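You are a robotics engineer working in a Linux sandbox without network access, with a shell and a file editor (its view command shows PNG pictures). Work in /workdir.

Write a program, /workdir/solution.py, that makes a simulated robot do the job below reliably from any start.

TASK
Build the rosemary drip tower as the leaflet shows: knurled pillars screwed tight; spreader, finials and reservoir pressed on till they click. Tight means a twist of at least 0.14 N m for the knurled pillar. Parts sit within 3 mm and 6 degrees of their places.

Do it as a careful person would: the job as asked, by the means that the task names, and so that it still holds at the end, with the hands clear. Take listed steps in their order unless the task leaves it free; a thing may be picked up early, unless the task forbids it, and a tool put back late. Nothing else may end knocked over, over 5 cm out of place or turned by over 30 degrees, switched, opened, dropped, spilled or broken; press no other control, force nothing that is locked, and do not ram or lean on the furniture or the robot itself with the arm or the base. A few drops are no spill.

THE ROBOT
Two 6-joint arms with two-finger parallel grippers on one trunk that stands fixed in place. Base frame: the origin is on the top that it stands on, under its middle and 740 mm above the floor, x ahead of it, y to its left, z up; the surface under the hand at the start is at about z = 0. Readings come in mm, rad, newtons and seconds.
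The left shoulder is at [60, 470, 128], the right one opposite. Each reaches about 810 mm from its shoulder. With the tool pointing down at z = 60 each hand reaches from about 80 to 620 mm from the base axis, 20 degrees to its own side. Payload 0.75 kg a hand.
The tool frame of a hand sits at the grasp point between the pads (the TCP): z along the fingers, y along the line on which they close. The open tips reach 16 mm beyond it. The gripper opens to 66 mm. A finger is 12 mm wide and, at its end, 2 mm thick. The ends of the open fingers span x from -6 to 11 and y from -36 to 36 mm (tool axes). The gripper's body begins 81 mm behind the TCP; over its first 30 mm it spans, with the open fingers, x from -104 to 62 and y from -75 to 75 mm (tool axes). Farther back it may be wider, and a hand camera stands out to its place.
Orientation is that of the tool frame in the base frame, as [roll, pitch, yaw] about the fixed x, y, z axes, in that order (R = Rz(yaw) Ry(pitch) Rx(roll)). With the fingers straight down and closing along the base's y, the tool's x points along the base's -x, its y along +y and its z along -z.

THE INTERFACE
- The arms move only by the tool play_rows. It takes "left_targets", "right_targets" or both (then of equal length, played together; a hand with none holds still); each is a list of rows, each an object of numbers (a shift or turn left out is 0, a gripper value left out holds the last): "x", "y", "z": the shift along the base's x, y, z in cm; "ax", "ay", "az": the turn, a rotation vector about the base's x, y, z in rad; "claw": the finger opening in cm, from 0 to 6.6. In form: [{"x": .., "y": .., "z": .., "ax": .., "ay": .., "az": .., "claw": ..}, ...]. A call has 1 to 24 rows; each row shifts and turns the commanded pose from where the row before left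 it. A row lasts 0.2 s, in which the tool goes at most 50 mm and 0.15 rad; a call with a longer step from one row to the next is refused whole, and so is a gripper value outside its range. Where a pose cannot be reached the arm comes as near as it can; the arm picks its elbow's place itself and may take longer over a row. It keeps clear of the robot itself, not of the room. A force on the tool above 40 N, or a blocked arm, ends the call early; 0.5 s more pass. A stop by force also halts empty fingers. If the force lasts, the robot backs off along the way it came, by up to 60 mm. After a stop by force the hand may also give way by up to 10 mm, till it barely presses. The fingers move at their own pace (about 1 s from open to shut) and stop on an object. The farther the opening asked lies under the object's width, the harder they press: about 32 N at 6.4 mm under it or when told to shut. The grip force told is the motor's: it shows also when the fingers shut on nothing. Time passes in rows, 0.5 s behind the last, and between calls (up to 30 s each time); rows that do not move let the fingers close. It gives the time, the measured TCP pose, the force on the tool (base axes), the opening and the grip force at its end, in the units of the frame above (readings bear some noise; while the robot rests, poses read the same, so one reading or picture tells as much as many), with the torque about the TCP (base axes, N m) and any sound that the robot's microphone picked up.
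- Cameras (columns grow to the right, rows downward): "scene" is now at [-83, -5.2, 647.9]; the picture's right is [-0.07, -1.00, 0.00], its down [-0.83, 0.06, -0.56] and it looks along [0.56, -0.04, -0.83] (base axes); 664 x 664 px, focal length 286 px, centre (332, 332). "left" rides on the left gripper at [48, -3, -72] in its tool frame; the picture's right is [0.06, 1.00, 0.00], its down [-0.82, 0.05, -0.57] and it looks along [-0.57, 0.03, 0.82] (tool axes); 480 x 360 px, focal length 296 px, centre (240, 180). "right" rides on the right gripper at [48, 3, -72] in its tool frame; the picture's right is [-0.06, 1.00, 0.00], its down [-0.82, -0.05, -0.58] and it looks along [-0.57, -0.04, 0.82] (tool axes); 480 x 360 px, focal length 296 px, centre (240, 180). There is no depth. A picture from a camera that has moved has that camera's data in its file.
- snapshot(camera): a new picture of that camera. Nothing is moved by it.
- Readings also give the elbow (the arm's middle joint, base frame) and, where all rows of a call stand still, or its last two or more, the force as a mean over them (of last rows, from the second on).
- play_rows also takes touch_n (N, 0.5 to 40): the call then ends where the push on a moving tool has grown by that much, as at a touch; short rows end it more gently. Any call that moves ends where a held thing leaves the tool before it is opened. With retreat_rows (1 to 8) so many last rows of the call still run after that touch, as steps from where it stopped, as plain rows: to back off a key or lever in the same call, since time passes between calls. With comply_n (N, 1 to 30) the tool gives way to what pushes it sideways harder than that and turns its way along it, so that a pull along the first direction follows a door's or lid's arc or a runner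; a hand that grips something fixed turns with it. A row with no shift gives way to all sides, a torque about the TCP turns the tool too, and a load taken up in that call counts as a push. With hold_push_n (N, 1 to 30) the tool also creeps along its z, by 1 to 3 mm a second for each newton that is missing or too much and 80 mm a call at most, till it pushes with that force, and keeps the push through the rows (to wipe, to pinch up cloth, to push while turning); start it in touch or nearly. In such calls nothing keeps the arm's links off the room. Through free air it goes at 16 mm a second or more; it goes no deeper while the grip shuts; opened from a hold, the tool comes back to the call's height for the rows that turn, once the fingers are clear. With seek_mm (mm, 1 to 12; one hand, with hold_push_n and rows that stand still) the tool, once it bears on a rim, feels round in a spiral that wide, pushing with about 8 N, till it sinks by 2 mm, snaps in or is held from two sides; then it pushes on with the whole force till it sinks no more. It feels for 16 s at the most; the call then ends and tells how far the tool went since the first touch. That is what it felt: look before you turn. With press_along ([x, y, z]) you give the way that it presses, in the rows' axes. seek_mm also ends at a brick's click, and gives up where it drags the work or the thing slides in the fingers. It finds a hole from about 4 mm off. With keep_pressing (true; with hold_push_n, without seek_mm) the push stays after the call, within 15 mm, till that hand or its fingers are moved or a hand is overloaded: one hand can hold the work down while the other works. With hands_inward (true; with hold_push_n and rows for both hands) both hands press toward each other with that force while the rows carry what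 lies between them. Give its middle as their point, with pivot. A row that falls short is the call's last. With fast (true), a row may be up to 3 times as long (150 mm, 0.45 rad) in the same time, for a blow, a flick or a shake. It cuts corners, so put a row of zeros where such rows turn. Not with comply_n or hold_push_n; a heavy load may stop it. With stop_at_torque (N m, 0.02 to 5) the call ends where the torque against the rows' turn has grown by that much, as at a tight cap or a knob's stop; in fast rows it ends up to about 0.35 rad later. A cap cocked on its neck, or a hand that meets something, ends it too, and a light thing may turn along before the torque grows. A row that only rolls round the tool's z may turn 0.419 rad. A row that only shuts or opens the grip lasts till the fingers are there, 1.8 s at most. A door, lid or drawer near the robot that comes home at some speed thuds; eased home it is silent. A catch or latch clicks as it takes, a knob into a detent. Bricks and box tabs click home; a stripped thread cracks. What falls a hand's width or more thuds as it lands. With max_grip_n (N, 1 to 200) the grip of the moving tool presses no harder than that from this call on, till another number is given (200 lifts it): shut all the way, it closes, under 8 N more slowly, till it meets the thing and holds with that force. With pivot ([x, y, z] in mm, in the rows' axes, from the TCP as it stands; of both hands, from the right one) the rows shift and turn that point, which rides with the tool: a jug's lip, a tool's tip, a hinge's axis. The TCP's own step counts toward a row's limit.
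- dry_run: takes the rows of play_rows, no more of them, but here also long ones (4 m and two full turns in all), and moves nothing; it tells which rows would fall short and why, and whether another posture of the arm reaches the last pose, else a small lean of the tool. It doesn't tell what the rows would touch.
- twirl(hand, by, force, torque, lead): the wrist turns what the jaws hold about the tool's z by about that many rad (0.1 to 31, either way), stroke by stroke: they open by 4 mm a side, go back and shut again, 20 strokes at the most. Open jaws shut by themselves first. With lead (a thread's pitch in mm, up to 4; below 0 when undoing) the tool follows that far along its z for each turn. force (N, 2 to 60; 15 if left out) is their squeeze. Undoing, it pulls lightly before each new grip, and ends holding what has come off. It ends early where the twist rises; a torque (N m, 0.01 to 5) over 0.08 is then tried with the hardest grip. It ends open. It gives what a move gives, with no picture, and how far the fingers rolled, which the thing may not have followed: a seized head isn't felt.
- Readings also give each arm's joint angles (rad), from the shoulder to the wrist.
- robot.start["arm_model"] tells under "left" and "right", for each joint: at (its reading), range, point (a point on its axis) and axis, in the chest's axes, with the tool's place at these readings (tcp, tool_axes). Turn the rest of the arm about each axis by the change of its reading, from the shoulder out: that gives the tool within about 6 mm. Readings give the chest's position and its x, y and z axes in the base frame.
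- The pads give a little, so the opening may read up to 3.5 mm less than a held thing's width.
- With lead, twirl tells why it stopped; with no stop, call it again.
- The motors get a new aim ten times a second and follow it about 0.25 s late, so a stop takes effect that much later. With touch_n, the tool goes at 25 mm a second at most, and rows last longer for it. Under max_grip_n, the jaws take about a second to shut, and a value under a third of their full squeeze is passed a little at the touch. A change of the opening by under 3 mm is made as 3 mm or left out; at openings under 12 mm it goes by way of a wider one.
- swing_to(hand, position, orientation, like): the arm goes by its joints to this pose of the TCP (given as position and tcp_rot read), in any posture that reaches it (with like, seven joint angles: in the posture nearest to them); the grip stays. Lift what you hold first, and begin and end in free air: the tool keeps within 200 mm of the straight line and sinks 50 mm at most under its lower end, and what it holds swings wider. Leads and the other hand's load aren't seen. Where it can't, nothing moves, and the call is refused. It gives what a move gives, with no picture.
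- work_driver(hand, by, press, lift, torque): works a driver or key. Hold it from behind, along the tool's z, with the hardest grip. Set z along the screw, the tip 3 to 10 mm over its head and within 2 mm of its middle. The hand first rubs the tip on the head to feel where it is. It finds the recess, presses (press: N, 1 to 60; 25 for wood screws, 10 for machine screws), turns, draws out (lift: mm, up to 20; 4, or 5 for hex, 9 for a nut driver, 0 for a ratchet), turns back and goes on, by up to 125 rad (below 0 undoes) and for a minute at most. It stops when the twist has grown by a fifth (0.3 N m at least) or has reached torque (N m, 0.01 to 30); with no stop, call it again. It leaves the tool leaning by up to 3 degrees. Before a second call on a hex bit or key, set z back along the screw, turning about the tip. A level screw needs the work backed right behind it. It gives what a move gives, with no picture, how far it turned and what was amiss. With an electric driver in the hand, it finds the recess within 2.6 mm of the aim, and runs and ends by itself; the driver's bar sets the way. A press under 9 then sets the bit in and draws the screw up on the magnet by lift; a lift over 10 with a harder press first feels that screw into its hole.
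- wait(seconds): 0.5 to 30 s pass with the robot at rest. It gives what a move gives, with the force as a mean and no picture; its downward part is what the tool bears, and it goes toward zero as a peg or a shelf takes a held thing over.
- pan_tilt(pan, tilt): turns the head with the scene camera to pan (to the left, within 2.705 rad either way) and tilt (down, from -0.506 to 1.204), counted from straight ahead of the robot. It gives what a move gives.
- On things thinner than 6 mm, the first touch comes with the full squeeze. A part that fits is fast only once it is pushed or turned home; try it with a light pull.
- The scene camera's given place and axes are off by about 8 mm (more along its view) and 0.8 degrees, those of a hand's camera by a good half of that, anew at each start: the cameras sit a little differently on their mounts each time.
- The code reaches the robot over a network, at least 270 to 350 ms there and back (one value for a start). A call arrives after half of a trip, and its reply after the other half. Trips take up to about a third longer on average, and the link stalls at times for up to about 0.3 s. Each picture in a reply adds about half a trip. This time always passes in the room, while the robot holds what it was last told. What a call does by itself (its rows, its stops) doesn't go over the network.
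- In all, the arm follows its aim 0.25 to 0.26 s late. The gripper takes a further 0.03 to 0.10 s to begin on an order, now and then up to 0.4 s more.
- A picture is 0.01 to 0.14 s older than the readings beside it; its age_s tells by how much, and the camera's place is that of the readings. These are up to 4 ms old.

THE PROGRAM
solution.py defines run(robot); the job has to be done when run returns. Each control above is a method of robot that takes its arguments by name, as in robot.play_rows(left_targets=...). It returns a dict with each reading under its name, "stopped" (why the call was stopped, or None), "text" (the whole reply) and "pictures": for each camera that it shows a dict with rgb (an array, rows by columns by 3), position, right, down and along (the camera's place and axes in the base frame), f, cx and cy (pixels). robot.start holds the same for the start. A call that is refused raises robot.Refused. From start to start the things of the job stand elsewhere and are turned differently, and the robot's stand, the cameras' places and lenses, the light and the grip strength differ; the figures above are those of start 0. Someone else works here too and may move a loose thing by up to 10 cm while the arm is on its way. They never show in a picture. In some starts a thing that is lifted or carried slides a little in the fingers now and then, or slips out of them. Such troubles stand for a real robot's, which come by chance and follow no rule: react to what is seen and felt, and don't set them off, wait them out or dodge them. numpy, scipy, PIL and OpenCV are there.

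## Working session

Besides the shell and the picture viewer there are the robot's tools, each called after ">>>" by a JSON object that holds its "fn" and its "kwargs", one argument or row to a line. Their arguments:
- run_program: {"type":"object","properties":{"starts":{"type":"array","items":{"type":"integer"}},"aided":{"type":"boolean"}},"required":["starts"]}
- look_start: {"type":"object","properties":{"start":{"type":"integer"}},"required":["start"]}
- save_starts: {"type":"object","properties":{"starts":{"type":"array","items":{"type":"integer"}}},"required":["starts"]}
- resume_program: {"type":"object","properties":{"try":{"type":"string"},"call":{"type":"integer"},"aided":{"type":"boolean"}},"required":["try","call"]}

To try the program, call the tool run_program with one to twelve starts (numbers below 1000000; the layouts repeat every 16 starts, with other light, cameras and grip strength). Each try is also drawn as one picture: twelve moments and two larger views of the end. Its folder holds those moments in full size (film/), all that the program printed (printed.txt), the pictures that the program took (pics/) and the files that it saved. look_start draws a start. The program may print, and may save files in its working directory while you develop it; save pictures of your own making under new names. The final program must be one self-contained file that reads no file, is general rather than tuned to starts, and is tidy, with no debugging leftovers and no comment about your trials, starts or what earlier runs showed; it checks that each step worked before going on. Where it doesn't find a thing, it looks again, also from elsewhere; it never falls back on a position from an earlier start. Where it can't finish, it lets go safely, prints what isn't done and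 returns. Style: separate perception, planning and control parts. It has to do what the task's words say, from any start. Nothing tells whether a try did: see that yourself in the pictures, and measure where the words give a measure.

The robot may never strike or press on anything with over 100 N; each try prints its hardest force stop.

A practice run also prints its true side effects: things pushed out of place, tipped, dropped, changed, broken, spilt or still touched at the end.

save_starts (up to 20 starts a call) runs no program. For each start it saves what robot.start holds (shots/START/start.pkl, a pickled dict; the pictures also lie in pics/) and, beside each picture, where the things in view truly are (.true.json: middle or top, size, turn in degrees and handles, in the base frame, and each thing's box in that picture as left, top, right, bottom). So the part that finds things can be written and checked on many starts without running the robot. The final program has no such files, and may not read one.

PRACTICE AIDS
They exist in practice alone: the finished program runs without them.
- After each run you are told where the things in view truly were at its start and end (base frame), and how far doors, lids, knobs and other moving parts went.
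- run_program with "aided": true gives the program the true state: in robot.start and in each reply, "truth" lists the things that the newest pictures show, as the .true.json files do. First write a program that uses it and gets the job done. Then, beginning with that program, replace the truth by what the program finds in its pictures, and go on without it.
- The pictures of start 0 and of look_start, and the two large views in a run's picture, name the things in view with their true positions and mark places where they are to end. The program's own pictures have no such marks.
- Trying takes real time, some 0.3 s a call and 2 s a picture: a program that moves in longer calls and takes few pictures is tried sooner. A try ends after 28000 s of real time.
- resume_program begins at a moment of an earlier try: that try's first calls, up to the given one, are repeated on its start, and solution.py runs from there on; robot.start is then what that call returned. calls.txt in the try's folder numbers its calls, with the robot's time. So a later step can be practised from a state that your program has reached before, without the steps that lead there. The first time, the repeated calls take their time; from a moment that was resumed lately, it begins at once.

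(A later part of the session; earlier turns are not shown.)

```bash
cd /workdir && wc -l src/*.py dev/*.py | tail -60
```

```text
   252 src/a_geometry.py
    88 src/b_kit.py
    67 src/c_arm.py
   227 src/d_picture.py
   175 src/e_world.py
   167 src/f_find.py
   152 src/g_sight.py
    22 dev/a1.py
     9 dev/a10.py
    17 dev/a11.py
    13 dev/a12.py
    15 dev/a2.py
    15 dev/a3.py
    38 dev/a4.py
    12 dev/a5.py
    18 dev/a6.py
     6 dev/a7.py
    49 dev/a8.py
    11 dev/a9.py
    42 dev/b1.py
    24 dev/b2.py
    15 dev/b3.py
    23 dev/b4.py
    15 dev/b5.py
    16 dev/b6.py
    57 dev/b7.py
     9 dev/b8.py
    23 dev/b9.py
    46 dev/b_kit_old.py
    82 dev/base.py
    65 dev/c_arm_old.py
     3 dev/cal0.py
    62 dev/ctl0.py
    35 dev/e1.py
    33 dev/e2.py
    35 dev/e3.py
    15 dev/e4.py
    17 dev/e5.py
    17 dev/e6.py
    31 dev/e7.py
    17 dev/kin.py
    23 dev/lib.py
    14 dev/lm.py
    15 dev/mont.py
   100 dev/off.py
  2187 total
```

```bash
cd /workdir && cat src/a_geometry.py src/b_kit.py src/c_arm.py
```

```text
"""Builds the rosemary drip tower.

Parts of this file: geometry, the kit's shapes, perception, planning, control, the job.
Lengths are in mm, angles in rad, and poses are 4 x 4 matrices in the base frame.
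"""
import functools
import itertools
from dataclasses import dataclass

import cv2
import numpy as np
from scipy import ndimage

# ======================================================================================
# Geometry
# ======================================================================================

UP = np.array([0.0, 0.0, 1.0])
DEG = np.pi / 180


def unit(v):
    return v / np.maximum(np.linalg.norm(v, axis=-1, keepdims=True), 1e-9)


def cross(a, b):
    return a[..., [1, 2, 0]] * b[..., [2, 0, 1]] - a[..., [2, 0, 1]] * b[..., [1, 2, 0]]


def wrap(angle):
    return (angle + np.pi) % (2 * np.pi) - np.pi


def rotation(vector):
    return cv2.Rodrigues(np.array(vector, float))[0]


def rotation_vector(R):
    skew = np.array([R[2, 1] - R[1, 2], R[0, 2] - R[2, 0], R[1, 0] - R[0, 1]]) / 2
    sine, cosine = np.linalg.norm(skew), (np.trace(R) - 1) / 2
    if cosine < -0.99:
        return cv2.Rodrigues(np.array(R))[0].ravel()
    return skew if sine < 1e-9 else skew * np.arctan2(sine, cosine) / sine


def rot_x(a):
    return rotation([a, 0, 0])


def rot_y(a):
    return rotation([0, a, 0])


def rot_z(a):
    return rotation([0, 0, a])


def turn_between(a, b):
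    """The smallest rotation that takes the unit vector a to b."""
    axis = cross(a, b)
    return rotation(unit(axis) * np.arctan2(np.linalg.norm(axis), a @ b))


def pose(position=(0, 0, 0), R=None):
    T = np.eye(4)
    T[:3, 3] = position
    if R is not None:
        T[:3, :3] = R
    return T


def inverse(T):
    return pose(-T[:3, :3].T @ T[:3, 3], T[:3, :3].T)


def apply(T, points):
    return np.asarray(points, float) @ T[:3, :3].T + T[:3, 3]


def shifted(T, shift):
    return pose(T[:3, 3] + shift, T[:3, :3])


def raised(T, height):
    return shifted(T, UP * height)


def nudged(T, step):
    """T shifted by step[:3] and turned about its own origin by step[3:], in the parent's axes."""
    return pose(T[:3, 3] + step[:3], rotation(step[3:]) @ T[:3, :3])


def difference(A, B):
    """The step that nudges B to A."""
    return np.r_[A[:3, 3] - B[:3, 3], rotation_vector(A[:3, :3] @ B[:3, :3].T)]


def tilt_of(T):
    return np.arccos(np.clip(T[2, 2], -1, 1))


def heading_of(v):
    return np.arctan2(v[1], v[0])


def flat_distance(a, b):
    return np.hypot(a[0] - b[0], a[1] - b[1])


class Lathe:
    """A solid of revolution about an upright axis.

    Its outline is a closed list of (radius, height) that runs outward along the bottom first.
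    """

    CELL = 0.25

    def __init__(self, paint, outline, at=(0, 0), unseen=()):
        self.paint = paint
        self.at = np.array([*at, 0.0])
        self.outline = np.array(outline, float)
        along = unit(np.roll(self.outline, -1, 0) - self.outline)
        self.normals = np.c_[along[:, 1], -along[:, 0]]
        self.rims = [i for i, (r, _) in enumerate(outline) if r > 0 and i not in unseen]
        radius, heights = self.outline[:, 0].max(), self.outline[:, 1]
        self.low = self.at + [-radius, -radius, heights.min()]
        self.high = self.at + [radius, radius, heights.max()]
        self.floor = heights.min() - 2
        self.corners = self.at + [(r * np.cos(a), r * np.sin(a), z) for r, z in outline for a in np.arange(16) * np.pi / 8]

    def field(self):
        """The signed distance from the outline on a grid of radius and height."""
        grid = np.meshgrid(np.arange(0, self.high[0] - self.at[0] + 2, self.CELL),
                           np.arange(self.floor, self.high[2] + 2, self.CELL), indexing="ij")
        cells = np.stack(grid, -1) + 1e-4
        nearest, inside = np.full(grid[0].shape, np.inf), np.zeros(grid[0].shape, bool)
        for a, b in zip(self.outline, np.roll(self.outline, -1, 0)):
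            if a[0] or b[0]:
                share = np.clip((cells - a) @ (b - a) / ((b - a) @ (b - a)), 0, 1)
                nearest = np.minimum(nearest, np.linalg.norm(cells - a - share[..., None] * (b - a), axis=-1))
            if a[1] != b[1]:
                share = (cells[..., 1] - a[1]) / (b[1] - a[1])
                inside ^= (share > 0) & (share < 1) & (a[0] + share * (b[0] - a[0]) > cells[..., 0])
        return np.where(inside, -nearest, nearest)

    def distance(self, points):
        r = np.hypot(points[..., 0] - self.at[0], points[..., 1] - self.at[1]) / self.CELL
        z = (points[..., 2] - self.floor) / self.CELL
        i, j = np.minimum(r, self.field.shape[0] - 1), np.clip(z, 0, self.field.shape[1] - 1)
        near = self.field[(i + 0.5).astype(int), (j + 0.5).astype(int)]
        beyond = np.hypot(r - i, z - j) * self.CELL
        return np.where(beyond > 0, np.hypot(near - 1.5, beyond) + 1.5, near)

    def edges(self, eye, spacing):
        """Rows of point, tangent and outward normal (zero on a crease) of the edges that face the eye."""
        eye = eye - self.at
        found = []
        for i in self.rims:
            r, z = self.outline[i]
            angles = np.linspace(0, 2 * np.pi, max(12, int(2 * np.pi * r / spacing)), endpoint=False)
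            radial = np.c_[np.cos(angles), np.sin(angles), 0 * angles]
            points = radial * r + UP * z
            faces = [radial * n[0] + UP * n[1] for n in self.normals[[i - 1, i]]]
            found.append(edge_rows(points, cross(UP, radial), *faces, eye))
        for a, b, n in zip(self.outline, np.roll(self.outline, -1, 0), self.normals):
            if n[0] < 0.2:
                continue
            cosine = (n[0] * a[0] + n[1] * (a[1] - eye[2])) / (n[0] * np.hypot(*eye[:2]) + 1e-9)
            if abs(cosine) > 0.95:
                continue
            count = int(np.linalg.norm(b - a) / spacing * np.hypot(*unit(eye)[:2])) + 1
            line = a + np.outer((np.arange(count) + 0.5) / count, b - a)
            for angle in heading_of(eye) + np.arccos(cosine) * np.array([-1, 1]):
                plane = np.array([[np.cos(angle), np.sin(angle), 0], UP])
                found.append(np.c_[line @ plane, np.tile(np.r_[unit(b - a) @ plane, n @ plane], (count, 1))])
        found = np.vstack(found)
        found[:, :3] += self.at
        return found


class Slab:
    """A box with round holes (x, y, radius) through it."""

    def __init__(self, paint, low, high, holes=()):
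        self.paint, self.holes = paint, holes
        self.low, self.high = np.array(low, float), np.array(high, float)
        self.corners = np.array(list(itertools.product(*zip(self.low, self.high))))

    def distance(self, points):
        beyond = np.maximum(self.low - points, points - self.high)
        result = np.linalg.norm(np.maximum(beyond, 0), axis=-1) + np.minimum(beyond.max(-1), 0)
        for x, y, radius in self.holes:
            result = np.maximum(result, radius - np.hypot(points[..., 0] - x, points[..., 1] - y))
        return result

    def edges(self, eye, spacing):
        middle, half, axes = (self.low + self.high) / 2, (self.high - self.low) / 2, np.eye(3)
        found = []
        for k, a, b in itertools.product(range(3), (-1, 1), (-1, 1)):
            count = int(half[k] / spacing) + 1
            steps = (2 * np.arange(count) + 1) / count - 1
            faces = [np.tile(n, (count, 1)) for n in (a * axes[k - 1], b * axes[k - 2])]
            points = middle + half * (np.outer(steps, axes[k]) + sum(faces))
            found.append(edge_rows(points, np.tile(axes[k], (count, 1)), *faces, eye))
        for x, y, radius in self.holes:
            angles = np.linspace(0, 2 * np.pi, max(20, int(2 * np.pi * radius / spacing)), endpoint=False)
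            radial = np.c_[np.cos(angles), np.sin(angles), 0 * angles]
            found.append(np.c_[radial * radius + [x, y, self.high[2]], cross(UP, radial), 0 * radial])
        return np.vstack(found)


def edge_rows(points, tangents, face_a, face_b, eye):
    """Keeps those points of an edge between two faces that show as an outline or as a sharp crease."""
    sight = unit(eye - points)
    facing_a, facing_b = (face_a * sight).sum(1), (face_b * sight).sum(1)
    outline = (facing_a > 0) != (facing_b > 0)
    crease = (np.minimum(facing_a, facing_b) > 0.15) & ((face_a * face_b).sum(1) < 0.5)
    return np.c_[points, tangents, (face_a + face_b) * outline[:, None]][outline | crease]


class Shape:
    """A rigid set of solids."""

    def __init__(self, *solids):
        self.solids = solids
        self.low = np.min([s.low for s in solids], 0)
        self.high = np.max([s.high for s in solids], 0)
        self.middle = (self.low + self.high) / 2
        self.height, self.radius = self.high[2], self.high[0]
        self.reach = np.linalg.norm(self.high - self.middle)
        self.round = all(isinstance(s, Lathe) for s in solids)

    def distance(self, points):
        return np.min([s.distance(points) for s in self.solids], 0)

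    def hides(self, points, eye, margin):
        """Tells for each point whether the shape, grown by the margin, lies between it and the eye."""
        hidden = np.zeros(len(points), bool)
        length = np.linalg.norm(eye - points, axis=1)
        rays = (eye - points) / length[:, None] + 1e-9
        for solid in self.solids:
            a, b = (solid.low - margin - points) / rays, (solid.high + margin - points) / rays
            enter = np.maximum(np.minimum(a, b).max(1), 0.3)
            leave = np.minimum(np.maximum(a, b).min(1), length)
            hit = np.flatnonzero((leave > enter) & ~hidden)
            if len(hit):
                steps = np.linspace(enter[hit], leave[hit], 36).T[..., None]
                hidden[hit] = solid.distance(points[hit, None] + steps * rays[hit, None]).min(1) < margin
        return hidden


# ======================================================================================
# The kit: its shapes and colours
# ======================================================================================


def rod(paint, radius, bottom, top, bevel=0.0, at=(0, 0)):
    end = [(radius, top - bevel), (radius - bevel, top)] if bevel else [(radius, top)]
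    return Lathe(paint, [(0, bottom), (radius, bottom), *end, (0, top)], at)


def tube(paint, inner, outer, bottom, top):
    return Lathe(paint, [(inner, bottom), (outer, bottom), (outer, top), (inner, top)], unseen=[0])


def cup(paint, inner, outer, floor, top):
    return Lathe(paint, [(0, 0), (outer, 0), (outer, top), (inner, top), (inner, floor), (0, floor)], unseen=[4])


def turned(paint, *outline, unseen=()):
    return Shape(Lathe(paint, outline, unseen=unseen))


def shelf(paint, hole):
    return Shape(Slab(paint, (-84.9, -27.9, 0), (84.9, 27.9, 8), [(0, 0, hole), (-SPAN, 0, 5.1), (SPAN, 0, 5.1)]))


SPAN = 68.0
PEGS = list(itertools.product((-75, 0, 75), (-70, 0, 70)))
DOME = [(9.35 * np.cos(a), 12.4 + 9.3 * np.sin(a)) for a in np.arange(6) * 15 * DEG]
SHAPES = {
    "base": Shape(Slab("slate", (-94.3, -54.4, 0.5), (94.3, 54.4, 19.4)), tube("brass", 30.3, 33.8, 20, 24.5),
                  *[rod("steel", 3.8, 20, 33.5, 1.5, (x, 0)) for x in (-SPAN, SPAN)]),
    "saucer": Shape(cup("green", 25.6, 28.9, 4, 13.4)),
    "beaker": Shape(cup("glass", 21.7, 24.6, 3, 52)),
    "knurled pillar": turned("brass", (0, 0), (10.2, 0), (10.2, 15), (6.8, 15), (6.8, 61.6), (12, 61.6), (12, 87.5),
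                             (11, 88.5), (4.3, 88.5), (4.3, 109), (3, 110.3), (0, 110.3)),
    "dark shelf": shelf("walnut", 20.7),
    "chamber": turned("glass", (0, 0), (17, 10.4), (20, 10.4), (20, 32.6), (26.1, 32.6), (26.1, 62.4), (22.8, 62.4),
                      (22.8, 35), (17, 35), (17, 13), (0, 13), unseen=[1, 3, 7, 8, 9]),
    "filter": turned("steel", (0, 0), (15.8, 0), (15.8, 5), (4, 5), (4, 68), (2.3, 69.8), (0, 69.8), unseen=[3]),
    "basket": Shape(tube("leaf", 5, 21.4, 0, 37.3)),
    "spreader": Shape(tube("mesh", 4.7, 17.9, 0, 10)),
    "plain pillar": Shape(rod("black", 8.9, 0, 82), rod("brass", 4.3, 82, 100, 1.2)),
    "pale shelf": shelf("maple", 8.6),
    "finial": turned("brass", (0, 0), (9.35, 0), *DOME, (0, 21.7)),
    "nozzle": turned("brass", (0, 0), (2, 0), (7.4, 8), (7.4, 18), (17.3, 18), (17.3, 28), (7.3, 28), (7.3, 45.8),
                     (5.7, 47.4), (0, 47.4)),
    "ring": Shape(tube("red", 8.05, 15.95, 0, 8)),
    "reservoir": Shape(Lathe("glass", [(7.5, 12.5), (28, 12.5), (28, 55), (25.1, 55), (25.1, 15.5), (7.5, 15.5)],
                             unseen=[0, 4, 5]), tube("brass", 7.5, 18.3, 0, 12.5)),
    "lid": turned("walnut", (5.65, 0), (24, 0), (24, 7), (28, 7), (28, 15.3), (5.65, 15.3), unseen=[0, 1]),
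    "stopper": turned("blue", (0, 0), (4.8, 0), (4.8, 12), (8.9, 12), (8.9, 23.8), (7.2, 25.5), (0, 25.5)),
    "board": Shape(Slab("beech", (-100, -100, 0), (105, 100, 8)), *[rod("beech", 3.5, 8, 17, at=at) for at in PEGS]),
    "rack": Shape(Slab("beech", (-115, -30, 0), (85, 30, 40), [(-77, 0, 21), (0, 0, 8.5), (60, 0, 5.5)])),
    "rails": Shape(*[Slab("beech", (x - 5, -40, 0), (x + 5, 116, 12)) for x in (-45, 45)]),
    "leaflet": Shape(Slab("paper", (0, -210, 0), (2, 210, 298))),
    "pole": Shape(rod("grey", 56, 0, 78), rod("grey", 36, 78, 230)),
    "arm stand": Shape(rod("grey", 106, 0, 20), rod("grey", 75, 20, 150), Slab("grey", (-200, -55, 0), (0, 55, 85))),
    "head": Shape(rod("grey", 1, -2, -1)),
}

# The height at which a part stands in its holder before the job.
HOLDER_HEIGHTS = {"knurled pillar": 8, "plain pillar": 8, "dark shelf": 12, "pale shelf": 12, "nozzle": 22, "stopper": 28}
HOLDERS = {"board", "rack", "rails"}
REVERSIBLE = {"basket", "spreader", "ring", "dark shelf", "pale shelf"}

# Ranges of hue (degrees), saturation and brightness (percent) in a picture balanced on the table's wood.
WOOD = np.array([146.0, 120, 85])
ANY_HUE = (-60, 300)
PAINTS = {
    "slate": [(ANY_HUE, (0, 18), (16, 42))],
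    "brass": [((32, 46), (72, 100), (25, 100)), ((40, 48), (60, 100), (60, 100)), ((44, 60), (35, 100), (82, 100))],
    "steel": [(ANY_HUE, (0, 26), (50, 100))],
    "mesh": [(ANY_HUE, (0, 26), (0, 100))],
    "green": [((125, 160), (30, 100), (5, 58)), ((85, 160), (28, 100), (5, 26))],
    "glass": [((50, 200), (3, 22), (57, 100))],
    "walnut": [((8, 24), (22, 55), (22, 42)), ((15, 28), (42, 70), (12, 26))],
    "maple": [((35, 43), (28, 48), (70, 95)), ((36, 41), (45, 56), (45, 75))],
    "leaf": [((68, 100), (36, 80), (22, 85)), ((48, 75), (42, 80), (12, 36))],
    "black": [(ANY_HUE, (0, 65), (0, 23))],
    "red": [((-6, 9), (60, 100), (22, 90))],
    "blue": [((210, 228), (40, 85), (15, 80))],
    "grey": [(ANY_HUE, (0, 30), (0, 80))],
    "paper": [(ANY_HUE, (0, 20), (55, 100))],
    "beech": [((25, 35), (42, 70), (28, 72))],
}


# ======================================================================================
# The arms' kinematics
# ======================================================================================

SIDES = ("left", "right")
SHOULDER = {"left": np.array([60.0, 470, 128]), "right": np.array([60.0, -470, 128])}
INWARD = {"left": -1, "right": 1}
UPPER_ARM, FOREARM, HAND = np.array([59.55, 0, 300]), 300.0, 199.7
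JOINT_AXES = (2, 1, 1, 2, 1, 2)
JOINT_LOW = np.array([-2.9, -1.6, 0.45, -2.8, 0.25, -2.95])
JOINT_HIGH = np.array([2.9, 1.15, 2.85, 2.8, 2.12, 2.95])
FINGERS_DOWN = np.diag([-1.0, 1, -1])
FULLY_OPEN = 66.0


def link_frames(side, q):
    """The frames after the six joints, for one posture or an array of them."""
    q = np.asarray(q)
    frames = np.tile(np.eye(4), q.shape + (1, 1))
    for joint, offset in ((0, SHOULDER[side]), (2, UPPER_ARM), (3, UP * FOREARM), (5, UP * HAND)):
        frames[..., joint, :3, 3] = offset
    for joint, axis in enumerate(JOINT_AXES):
        a, b, T = (axis + 1) % 3, (axis + 2) % 3, frames[..., joint, :, :]
        T[..., a, a] = T[..., b, b] = np.cos(q[..., joint])
        T[..., b, a] = np.sin(q[..., joint])
        T[..., a, b] = -T[..., b, a]
        if joint:
            T[:] = frames[..., joint - 1, :, :] @ T
    return frames


def forward(side, q):
    return link_frames(side, q)[..., -1, :, :]


def jacobian(frames, point):
    """How a point on the hand shifts and turns with each joint."""
    axes = frames[range(6), :3, JOINT_AXES]
    return np.c_[cross(axes, point - frames[:, :3, 3]), axes].T


def joints_for(side, T):
    """The joint angles, elbow up, that bring the tool to T or as near as the arm's length allows."""
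    wrist = T[:3, 3] - T[:3, 2] * HAND - SHOULDER[side]
    upper, kink = np.linalg.norm(UPPER_ARM), np.arctan2(UPPER_ARM[0], UPPER_ARM[2])
    bend = np.arccos(np.clip((wrist @ wrist - upper ** 2 - FOREARM ** 2) / (2 * upper * FOREARM), -1, 1))
    waist = heading_of(wrist)
    lean = (np.arctan2(np.hypot(*wrist[:2]), wrist[2]) - kink
            - np.arctan2(FOREARM * np.sin(bend), upper + FOREARM * np.cos(bend)))
    M = (rot_z(waist) @ rot_y(lean + bend + kink)).T @ T[:3, :3]
    return np.array([waist, lean, bend + kink, np.arctan2(M[1, 2], M[0, 2]),
                     np.arccos(np.clip(M[2, 2], -1, 1)), np.arctan2(M[2, 1], -M[2, 0])])


def within_limits(q, margin=0.0):
    return bool(np.all(q > JOINT_LOW + margin) and np.all(q < JOINT_HIGH - margin))


def bearing(side, point):
    return heading_of(point - SHOULDER[side])


def hand_axes(heading, slant=0.0):
    """Fingers down and the camera looking toward the heading, then the fingers slanted that way."""
    return rot_z(heading) @ rot_y(-slant) @ FINGERS_DOWN
```

```bash
cd /workdir && cat src/d_picture.py src/e_world.py
```

```text
# ======================================================================================
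# Perception: matching a shape to a picture
# ======================================================================================

# The outline of a finger as the hand's camera sees it, in the tool frame, y counted from the pad.
FINGER_OUTLINE = np.array([(-11.8, 2.77, -13.2), (-1.6, 0, 16), (8.3, 0, 16), (8.3, 1.6, 16), (12.1, 10.3, -3.2)])
FINGER_COVER = np.array([(-28, 7.2, -60), *FINGER_OUTLINE, (14, 19, -11), (14, 150, -11), (-28, 150, -60)])


@functools.cache
def paint_table(paint):
    """How like the paint each colour is, from 0 to 255, for 64 levels of red, green and blue."""
    levels = (np.arange(64, dtype=np.float32) + 0.5) / 64
    colours = np.stack(np.meshgrid(levels, levels, levels, indexing="ij"), -1).reshape(-1, 1, 3)
    hue, saturation, value = cv2.cvtColor(colours, cv2.COLOR_RGB2HSV)[:, 0].T
    traits = (hue + 60) % 360 - 60, saturation * 100, value * 100
    strays = [sum(((x - np.clip(x, *span)) / soft) ** 2 for x, span, soft in zip(traits, spans, (3, 4, 5)))
              for spans in PAINTS[paint]]
    return (255 * np.exp(-np.min(strays, 0) / 2)).astype(np.uint8).reshape(64, 64, 64)


def likeness(colours, paint):
    level = (np.clip(colours, 0, 255) // 4).astype(np.uint8)
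    return paint_table(paint)[level[..., 0], level[..., 1], level[..., 2]] / np.float32(255)


def wood_colour(rgb, earlier):
    """The colour that wood has in a picture; the earlier one counts for more where little wood shows."""
    pixels = rgb[::4, ::4].reshape(-1, 3) + 1.0
    red, green, blue = pixels.T
    wooden = (abs(green - 135) < 65) & (abs(red / green - 1.3) < 0.22) & (abs(blue / green - 0.7) < 0.14)
    share = min(1, 5 * wooden.mean())
    return earlier + share * (np.median(pixels[wooden], 0) - earlier) if share else earlier


def finger_points(outline, opening):
    return [(outline + [0, opening / 2, 0]) * [1, sign, 1] for sign in (-1, 1)]


class Picture:
    def __init__(self, shot, wood):
        self.rgb = np.clip(shot["rgb"] * (WOOD / wood) + 0.5, 0, 255).astype(np.uint8)
        self.rgb[shot["rgb"].min(2) > 250] = 255
        self.focal, self.centre = shot["f"], np.array([shot["cx"], shot["cy"]]) - 0.5
        self.size = np.array(self.rgb.shape[1::-1])
        left, _, right = np.linalg.svd(np.transpose([shot["right"], shot["down"], shot["along"]]))
        self.pose = pose(shot["position"], left @ right)
        self.covered = np.zeros(self.rgb.shape[:2], np.uint8)

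    @property
    def eye(self):
        return self.pose[:3, 3]

    def depth(self, points):
        return np.maximum((points - self.eye) @ self.pose[:3, 2], 1e-3)

    def project(self, points):
        return (points - self.eye) @ self.pose[:3, :2] * (self.focal / self.depth(points))[..., None] + self.centre

    def on_level(self, pixels, height):
        """Where the rays through the pixels meet a level plane."""
        rays = (pixels - self.centre) / self.focal @ self.pose[:3, :2].T + self.pose[:3, 2]
        return self.eye + rays * (height - self.eye[2]) / np.minimum(rays[..., 2:], -1e-3)

    def cover(self, polygon):
        corners = self.project(polygon).round().astype(np.int32)
        cv2.fillPoly(self.covered, [corners], 1)
        cv2.polylines(self.covered, [corners], True, 1, 7)

    def shows(self, pixels):
        inside = np.all((pixels > 3) & (pixels < self.size - 4), -1)
        column, row = np.moveaxis(np.clip(pixels + 0.5, 0, self.size - 1).astype(int), -1, 0)
        return inside & (self.covered[row, column] == 0)

    def sample(self, pixels, image=None):
        pixels = pixels.astype(np.float32)
        return cv2.remap(self.rgb if image is None else image, pixels[..., 0], pixels[..., 1],
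                         cv2.INTER_CUBIC, borderMode=cv2.BORDER_REPLICATE).astype(np.float32)

    def slopes(self, points, normals, about):
        """How far each point moves along its normal in the picture when it is nudged about a place."""
        ahead = ((self.project(points) - self.centre) * normals).sum(1)
        shift = np.c_[normals * self.focal, -ahead] @ self.pose[:3, :3].T / self.depth(points)[:, None]
        return np.c_[shift, cross(points - about, shift)]


class Outline:
    """Points along the edges of a shape that a picture should show, with their normals in the picture."""

    def __init__(self, picture, rows, paints, share=1.0):
        self.picture, self.points, self.paints, self.share = picture, rows[:, :3], paints, share
        self.pixels = picture.project(self.points)
        along = unit(picture.project(self.points + rows[:, 3:6] / 100) - self.pixels)
        self.normals = np.c_[along[:, 1], -along[:, 0]]
        outward = ((picture.project(self.points + rows[:, 6:] / 100) - self.pixels) * self.normals).sum(1)
        self.normals[outward < 0] *= -1
        self.crease = ~rows[:, 6:].any(1)

    def __len__(self):
        return len(self.points)

    @classmethod
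    def of(cls, picture, shape, T, screens=()):
        """The screens are pairs of shape and pose that may stand in front."""
        eye = apply(inverse(T), picture.eye)
        spacing = max(2.5 * np.linalg.norm(eye - shape.middle) / picture.focal, shape.reach / 30)
        groups = [solid.edges(eye, spacing) for solid in shape.solids]
        paints = np.repeat([solid.paint for solid in shape.solids], [len(group) for group in groups])
        rows = np.vstack(groups)
        kept = np.flatnonzero(~shape.hides(rows[:, :3], eye, -0.25))
        whole = max(len(kept), 1)
        rows = (rows.reshape(-1, 3) @ T[:3, :3].T).reshape(-1, 9)
        rows[:, :3] += T[:3, 3]
        kept = kept[picture.shows(picture.project(rows[kept, :3]))]
        for screen, place in screens:
            back = inverse(place)
            kept = kept[~screen.hides(apply(back, rows[kept, :3]), apply(back, picture.eye), -0.3)]
        return cls(picture, rows[kept], paints[kept], len(kept) / whole)

    def nearby_edges(self, reach):
        """The offsets of the three likeliest edges along each normal, and how well each suits the paint."""
        offsets = np.arange(-round(reach) - 3.5, round(reach) + 4, 0.5)
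        across = self.pixels[:, None] + offsets[:, None] * self.normals[:, None]
        along = self.normals[:, None, ::-1] * [1, -1]
        colours = sum(self.picture.sample(across + k * along) for k in (-1, 0, 1)) / 3
        like = np.zeros(colours.shape[:2])
        for paint in set(self.paints):
            like[self.paints == paint] = likeness(colours[self.paints == paint], paint)
        like = ndimage.uniform_filter1d(like, 5, axis=1)
        inside, outside = np.roll(like, 4, 1), np.roll(like, -4, 1)
        suits = np.where(self.crease[:, None], np.maximum(inside, outside) / 2, np.sqrt(abs(inside)) * (1 - outside / 2))
        slope = np.linalg.norm(ndimage.gaussian_filter1d(colours, 1.2, axis=1, order=1), axis=2)
        before, after = np.roll(slope, 1, 1), np.roll(slope, -1, 1)
        peak = (slope > before) & (slope >= after) & (abs(offsets) <= reach)
        merit = peak * slope ** 2 / (slope ** 2 + 9) * (0.12 + 0.88 * suits)
        exact = offsets + peak * (after - before) / np.maximum(2 * slope - before - after, 1e-6) / 4
        best = np.argsort(-merit * np.exp(-(offsets / reach) ** 2 / 2), 1)[:, :3]
        return np.take_along_axis(exact, best, 1), np.take_along_axis(merit, best, 1)

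    def best_shift(self, spread):
        """The shift in pixels, of the given covariance, that lays the outline best on edges and paint."""
        reach = int(min(3 * np.sqrt(np.linalg.eigvalsh(spread)[-1]), 90)) + 2
        low = self.pixels.min(0).astype(int) - reach - 4
        size = self.pixels.max(0).astype(int) + reach + 6 - low
        grid = np.stack(np.meshgrid(*map(np.arange, size)), -1) + low
        colours, seen = self.picture.sample(grid), self.picture.shows(grid)
        smooth = cv2.GaussianBlur(colours, (0, 0), 1 + reach / 40)
        gx, gy = cv2.Sobel(smooth, -1, 1, 0) / 8, cv2.Sobel(smooth, -1, 0, 1) / 8
        xx, xy, yy = (gx * gx).sum(2), (gx * gy).sum(2), (gy * gy).sum(2)
        nx, ny = self.normals.T
        terms = [((xx - yy) / (xx + yy + 25), self.pixels, nx * nx - ny * ny),
                 (2 * xy / (xx + yy + 25), self.pixels, 2 * nx * ny)]
        for paint in set(self.paints):
            like = cv2.GaussianBlur(likeness(colours, paint), (0, 0), 1 + reach / 40)
            own = 1.0 * (self.paints == paint)
            terms += [(like, self.pixels - 3 * self.normals, own), (like, self.pixels + 3 * self.normals, -0.7 * own * ~self.crease)]
        score = 0
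        for image, pixels, weights in terms:
            stencil = np.zeros(size[::-1] - 2 * reach, np.float32)
            np.add.at(stencil, tuple((pixels - low - reach).round().astype(int).T[::-1]), weights / len(self))
            score = score + cv2.matchTemplate((image * seen).astype(np.float32), stencil, cv2.TM_CCORR)
        shifts = np.stack(np.meshgrid(*[np.arange(-reach, reach + 1)] * 2), -1)
        score = score - 0.012 * (shifts @ np.linalg.inv(spread + np.eye(2)) * shifts).sum(2)
        return shifts.reshape(-1, 2)[score.argmax()]


@dataclass
class Match:
    """Where a picture puts a shape. The step from there that it asks for solves: information @ step = pull."""
    pose: np.ndarray
    information: np.ndarray
    pull: np.ndarray
    support: float
    share: float
    count: int


def align(outline_at, start, spread, T, reaches):
    """Moves the pose T till its outline lies on edges, held toward the start by that one's covariance."""
    for reach in reaches:
        outline = outline_at(T)
        if len(outline) < 10:
            return None
        offsets, merits = outline.nearby_edges(reach)
        slopes = outline.picture.slopes(outline.points, outline.normals, T[:3, 3])
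        gone, step = difference(T, start), np.zeros(6)
        for width in np.geomspace(reach / 2, max(reach / 5, 0.6), 6):
            weights = merits * np.exp(-((offsets - (slopes @ step)[:, None]) / width) ** 2 / 2)
            weights /= (weights.sum(1, keepdims=True) + 0.2) * 0.3 * max(1, len(outline) / 25)
            information, pull = slopes.T * weights.sum(1) @ slopes, slopes.T @ (weights * offsets).sum(1)
            step = spread @ np.linalg.solve(np.eye(6) + information @ spread, pull + information @ gone) - gone
        T = nudged(T, step)
    hits = (merits * np.exp(-(offsets - (slopes @ step)[:, None]) ** 2 / 2)).max(1)
    support = hits.sum() / (len(outline) - outline.crease.sum() / 2)
    return Match(T, information, pull - information @ step, support, outline.share, len(outline))


def match_shape(picture, shape, start, spread, screens=()):
    """Finds a shape near the pose where it is expected with the given covariance, or gives None if it is out of sight."""
    def outline_at(T):
        return first if T is start else Outline.of(picture, shape, T, screens)

    first = Outline.of(picture, shape, start, screens)
    if len(first) < 10:
        return None
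    moves = picture.slopes(np.tile(first.points.mean(0), (2, 1)), np.eye(2), start[:3, 3])
    scatter = moves @ spread @ moves.T
    doubt = np.sqrt(np.trace(scatter))
    if doubt < 1.5:
        return align(outline_at, start, spread, start, (4, 2.5))
    step = spread @ moves.T @ np.linalg.solve(scatter + 0.1 * np.eye(2), first.best_shift(scatter))
    return align(outline_at, start, spread, nudged(start, step), (9, 6, 4, 2.5) if doubt > 12 else (4, 2.5))


def match_fingers(picture, tool, opening):
    """The tool's pose as the picture of its fingers shows it."""
    def outline_at(T):
        rows = []
        for sign, corners in zip((-1, 1), finger_points(FINGER_OUTLINE, opening)):
            for a, b, count, outward in zip(corners, corners[1:], (20, 10, 2, 16), [(0, -sign, 0)] * 2 + [(1, 0, 1)] * 2):
                rows += [np.r_[apply(T, point), T[:3, :3] @ unit(b - a), T[:3, :3] @ outward]
                         for point in np.linspace(a, b, count + 4)[2:-2]]
        return Outline(picture, np.array(rows), np.repeat("black", len(rows)))

    return align(outline_at, tool, np.diag([3.5] * 3 + [0.005] * 3) ** 2, tool, (35, 25, 15, 8, 4, 2.5))


# ======================================================================================
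# Perception: one Kalman filter for the arms' errors and the places of all things
# ======================================================================================


def lever(R, arm):
    """Turns a nudge in the axes R into the nudge, in base axes, of a point that lies an arm's length off."""
    M = np.zeros((6, 6))
    M[:3, :3] = M[3:, 3:] = R
    M[:3, 3:] = cross(R.T, arm).T
    return M


def covariance(flat, height, tilt, turn):
    return np.diag([flat, flat, height, tilt, tilt, turn]) ** 2


class Hand:
    """Where a hand and its camera truly are for given joint readings.

    Its errors are the joints' offsets, their play (which lasts only near one posture),
    a nudge of the arm's stand and a nudge of the flange.
    """

    PLAY = np.array([0.5, 0.5, 0.7, 1.3, 1.6, 2.5]) / 1000
    DOUBT = np.r_[0.013, 0.008, 0.01, 0.04, 0.035, 0.04, PLAY, 5, 3, 3, [0.005] * 3, [0.7] * 3, [0.006] * 3]

    def __init__(self, side, first):
        self.side, self.slots = side, slice(first, first + 24)
        self.q, self.opening, self.mount = np.zeros(6), FULLY_OPEN, np.eye(4)
        self.errors = np.zeros((4, 6))
        self.correct(np.zeros(24))

    def correct(self, step):
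        self.errors += step.reshape(4, 6)
        self.bends = self.errors[0] + self.errors[1]
        self.stand = nudged(pose(SHOULDER[self.side]), self.errors[2]) @ pose(-SHOULDER[self.side])
        self.flange = nudged(np.eye(4), self.errors[3])
        self.pose = self.pose_at(self.q)

    def frames_at(self, q):
        return self.stand @ link_frames(self.side, q + self.bends)

    def pose_at(self, q):
        return self.frames_at(q)[..., -1, :, :] @ self.flange

    def readings_for(self, T):
        return joints_for(self.side, inverse(self.stand) @ T @ inverse(self.flange)) - self.bends

    def motion(self, about):
        moves = jacobian(self.frames_at(self.q), about)
        return np.c_[moves, moves, lever(np.eye(3), about - SHOULDER[self.side]),
                     lever(self.pose[:3, :3], about - self.pose[:3, 3])]


class Body:
    """A thing whose pose is kept relative to what carries it: the table (None), another body or a hand."""

    def __init__(self, kind, local, first):
        self.kind, self.shape, self.local, self.carrier = kind, SHAPES[kind], local, None
        self.slots = slice(first, first + 6)
        self.lost = False

    @property
    def frame(self):
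        return self.carrier.pose if self.carrier else np.eye(4)

    @property
    def pose(self):
        return self.frame @ self.local

    @property
    def middle(self):
        return apply(self.pose, self.shape.middle)

    def motion(self, about):
        return lever(self.frame[:3, :3], about - self.pose[:3, 3])

    def correct(self, step):
        self.local = nudged(self.local, step)


class World:
    def __init__(self):
        self.hands = {side: Hand(side, 24 * k) for k, side in enumerate(SIDES)}
        self.bodies = []
        self.spread = np.diag(np.tile(Hand.DOUBT, 2) ** 2)

    def add(self, kind, T, spread):
        self.bodies.append(Body(kind, T, len(self.spread)))
        self.spread = np.pad(self.spread, (0, 6))
        self.spread[-6:, -6:] = spread
        return self.bodies[-1]

    def present(self):
        return [body for body in self.bodies if not body.lost and body.kind != "head"]

    def all_of(self, kind):
        return [body for body in self.bodies if body.kind == kind]

    def put(self, body, T, spread, carrier=None):
        """Forgets all that was known of a body's pose, and sets it anew."""
        body.carrier, body.lost = carrier, False
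        body.local = inverse(body.frame) @ T
        self.spread[body.slots] = self.spread[:, body.slots] = 0
        self.loosen(body, spread)

    def motion(self, thing, about):
        """How a point that rides with a body or a hand moves with each entry of the state."""
        M = np.zeros((6, len(self.spread)))
        while thing:
            M[:, thing.slots] = thing.motion(about)
            thing = getattr(thing, "carrier", None)
        return M

    def relative_motion(self, body, other):
        about = body.pose[:3, 3]
        return self.motion(body, about) - self.motion(other, about)

    def doubt(self, body, other=None):
        M = self.relative_motion(body, other)
        return M @ self.spread @ M.T

    def loosen(self, body, spread, frame=None):
        """Allows for a chance nudge of the body, about the origin and in the axes of the frame."""
        frame = pose(body.pose[:3, 3]) if frame is None else frame
        M = np.linalg.solve(body.motion(frame[:3, 3]), lever(frame[:3, :3], np.zeros(3)))
        self.spread[body.slots, body.slots] += M @ spread @ M.T

    def hand_over(self, body, carrier):
        T, M = body.pose, self.relative_motion(body, carrier)
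        body.carrier = carrier
        body.local = inverse(body.frame) @ T
        M = lever(body.frame[:3, :3].T, np.zeros(3)) @ M
        self.spread[body.slots] = M @ self.spread
        self.spread[:, body.slots] = self.spread @ M.T

    def move_hand(self, hand, q):
        kept = np.exp(-np.linalg.norm(q - hand.q) / 0.6)
        play = np.arange(6, 12) + hand.slots.start
        hand.q = q
        hand.errors[1] *= kept
        hand.correct(np.zeros(24))
        self.spread[play] *= kept
        self.spread[:, play] *= kept
        self.spread[play, play] += (1 - kept ** 2) * Hand.PLAY ** 2

    def learn(self, M, information, pull):
        """Takes in the evidence that information @ M @ (change of state) = pull."""
        gain = self.spread @ M.T @ np.linalg.inv(np.eye(len(M)) + information @ M @ self.spread @ M.T)
        step = gain @ pull
        self.spread -= gain @ information @ M @ self.spread
        self.spread = (self.spread + self.spread.T) / 2
        for thing in [*self.hands.values(), *self.bodies]:
            thing.correct(step[thing.slots])

    def learn_match(self, body, hand, match):
        """No match counts for more than the shapes' own accuracy allows."""
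        M = lever(np.eye(3), body.pose[:3, 3] - body.middle)
        angle = 0.2 / body.shape.reach
        damping = np.linalg.inv(np.eye(6) + match.information @ M @ covariance(0.2, 0.2, angle, angle) @ M.T)
        pull = match.pull + match.information @ difference(match.pose, body.pose)
        self.learn(self.relative_motion(body, hand), damping @ match.information, damping @ pull)

    def screens(self, picture, middle, reach, but=None):
        """The shapes and poses of the bodies that may hide a part of a ball from the camera."""
        sight, found = middle - picture.eye, []
        for body in self.present():
            offset = body.middle - picture.eye
            share = np.clip(offset @ sight / (sight @ sight), 0, 1)
            if body is not but and np.linalg.norm(offset - share * sight) < body.shape.reach + share * reach:
                found.append((body.shape, body.pose))
        return found
```

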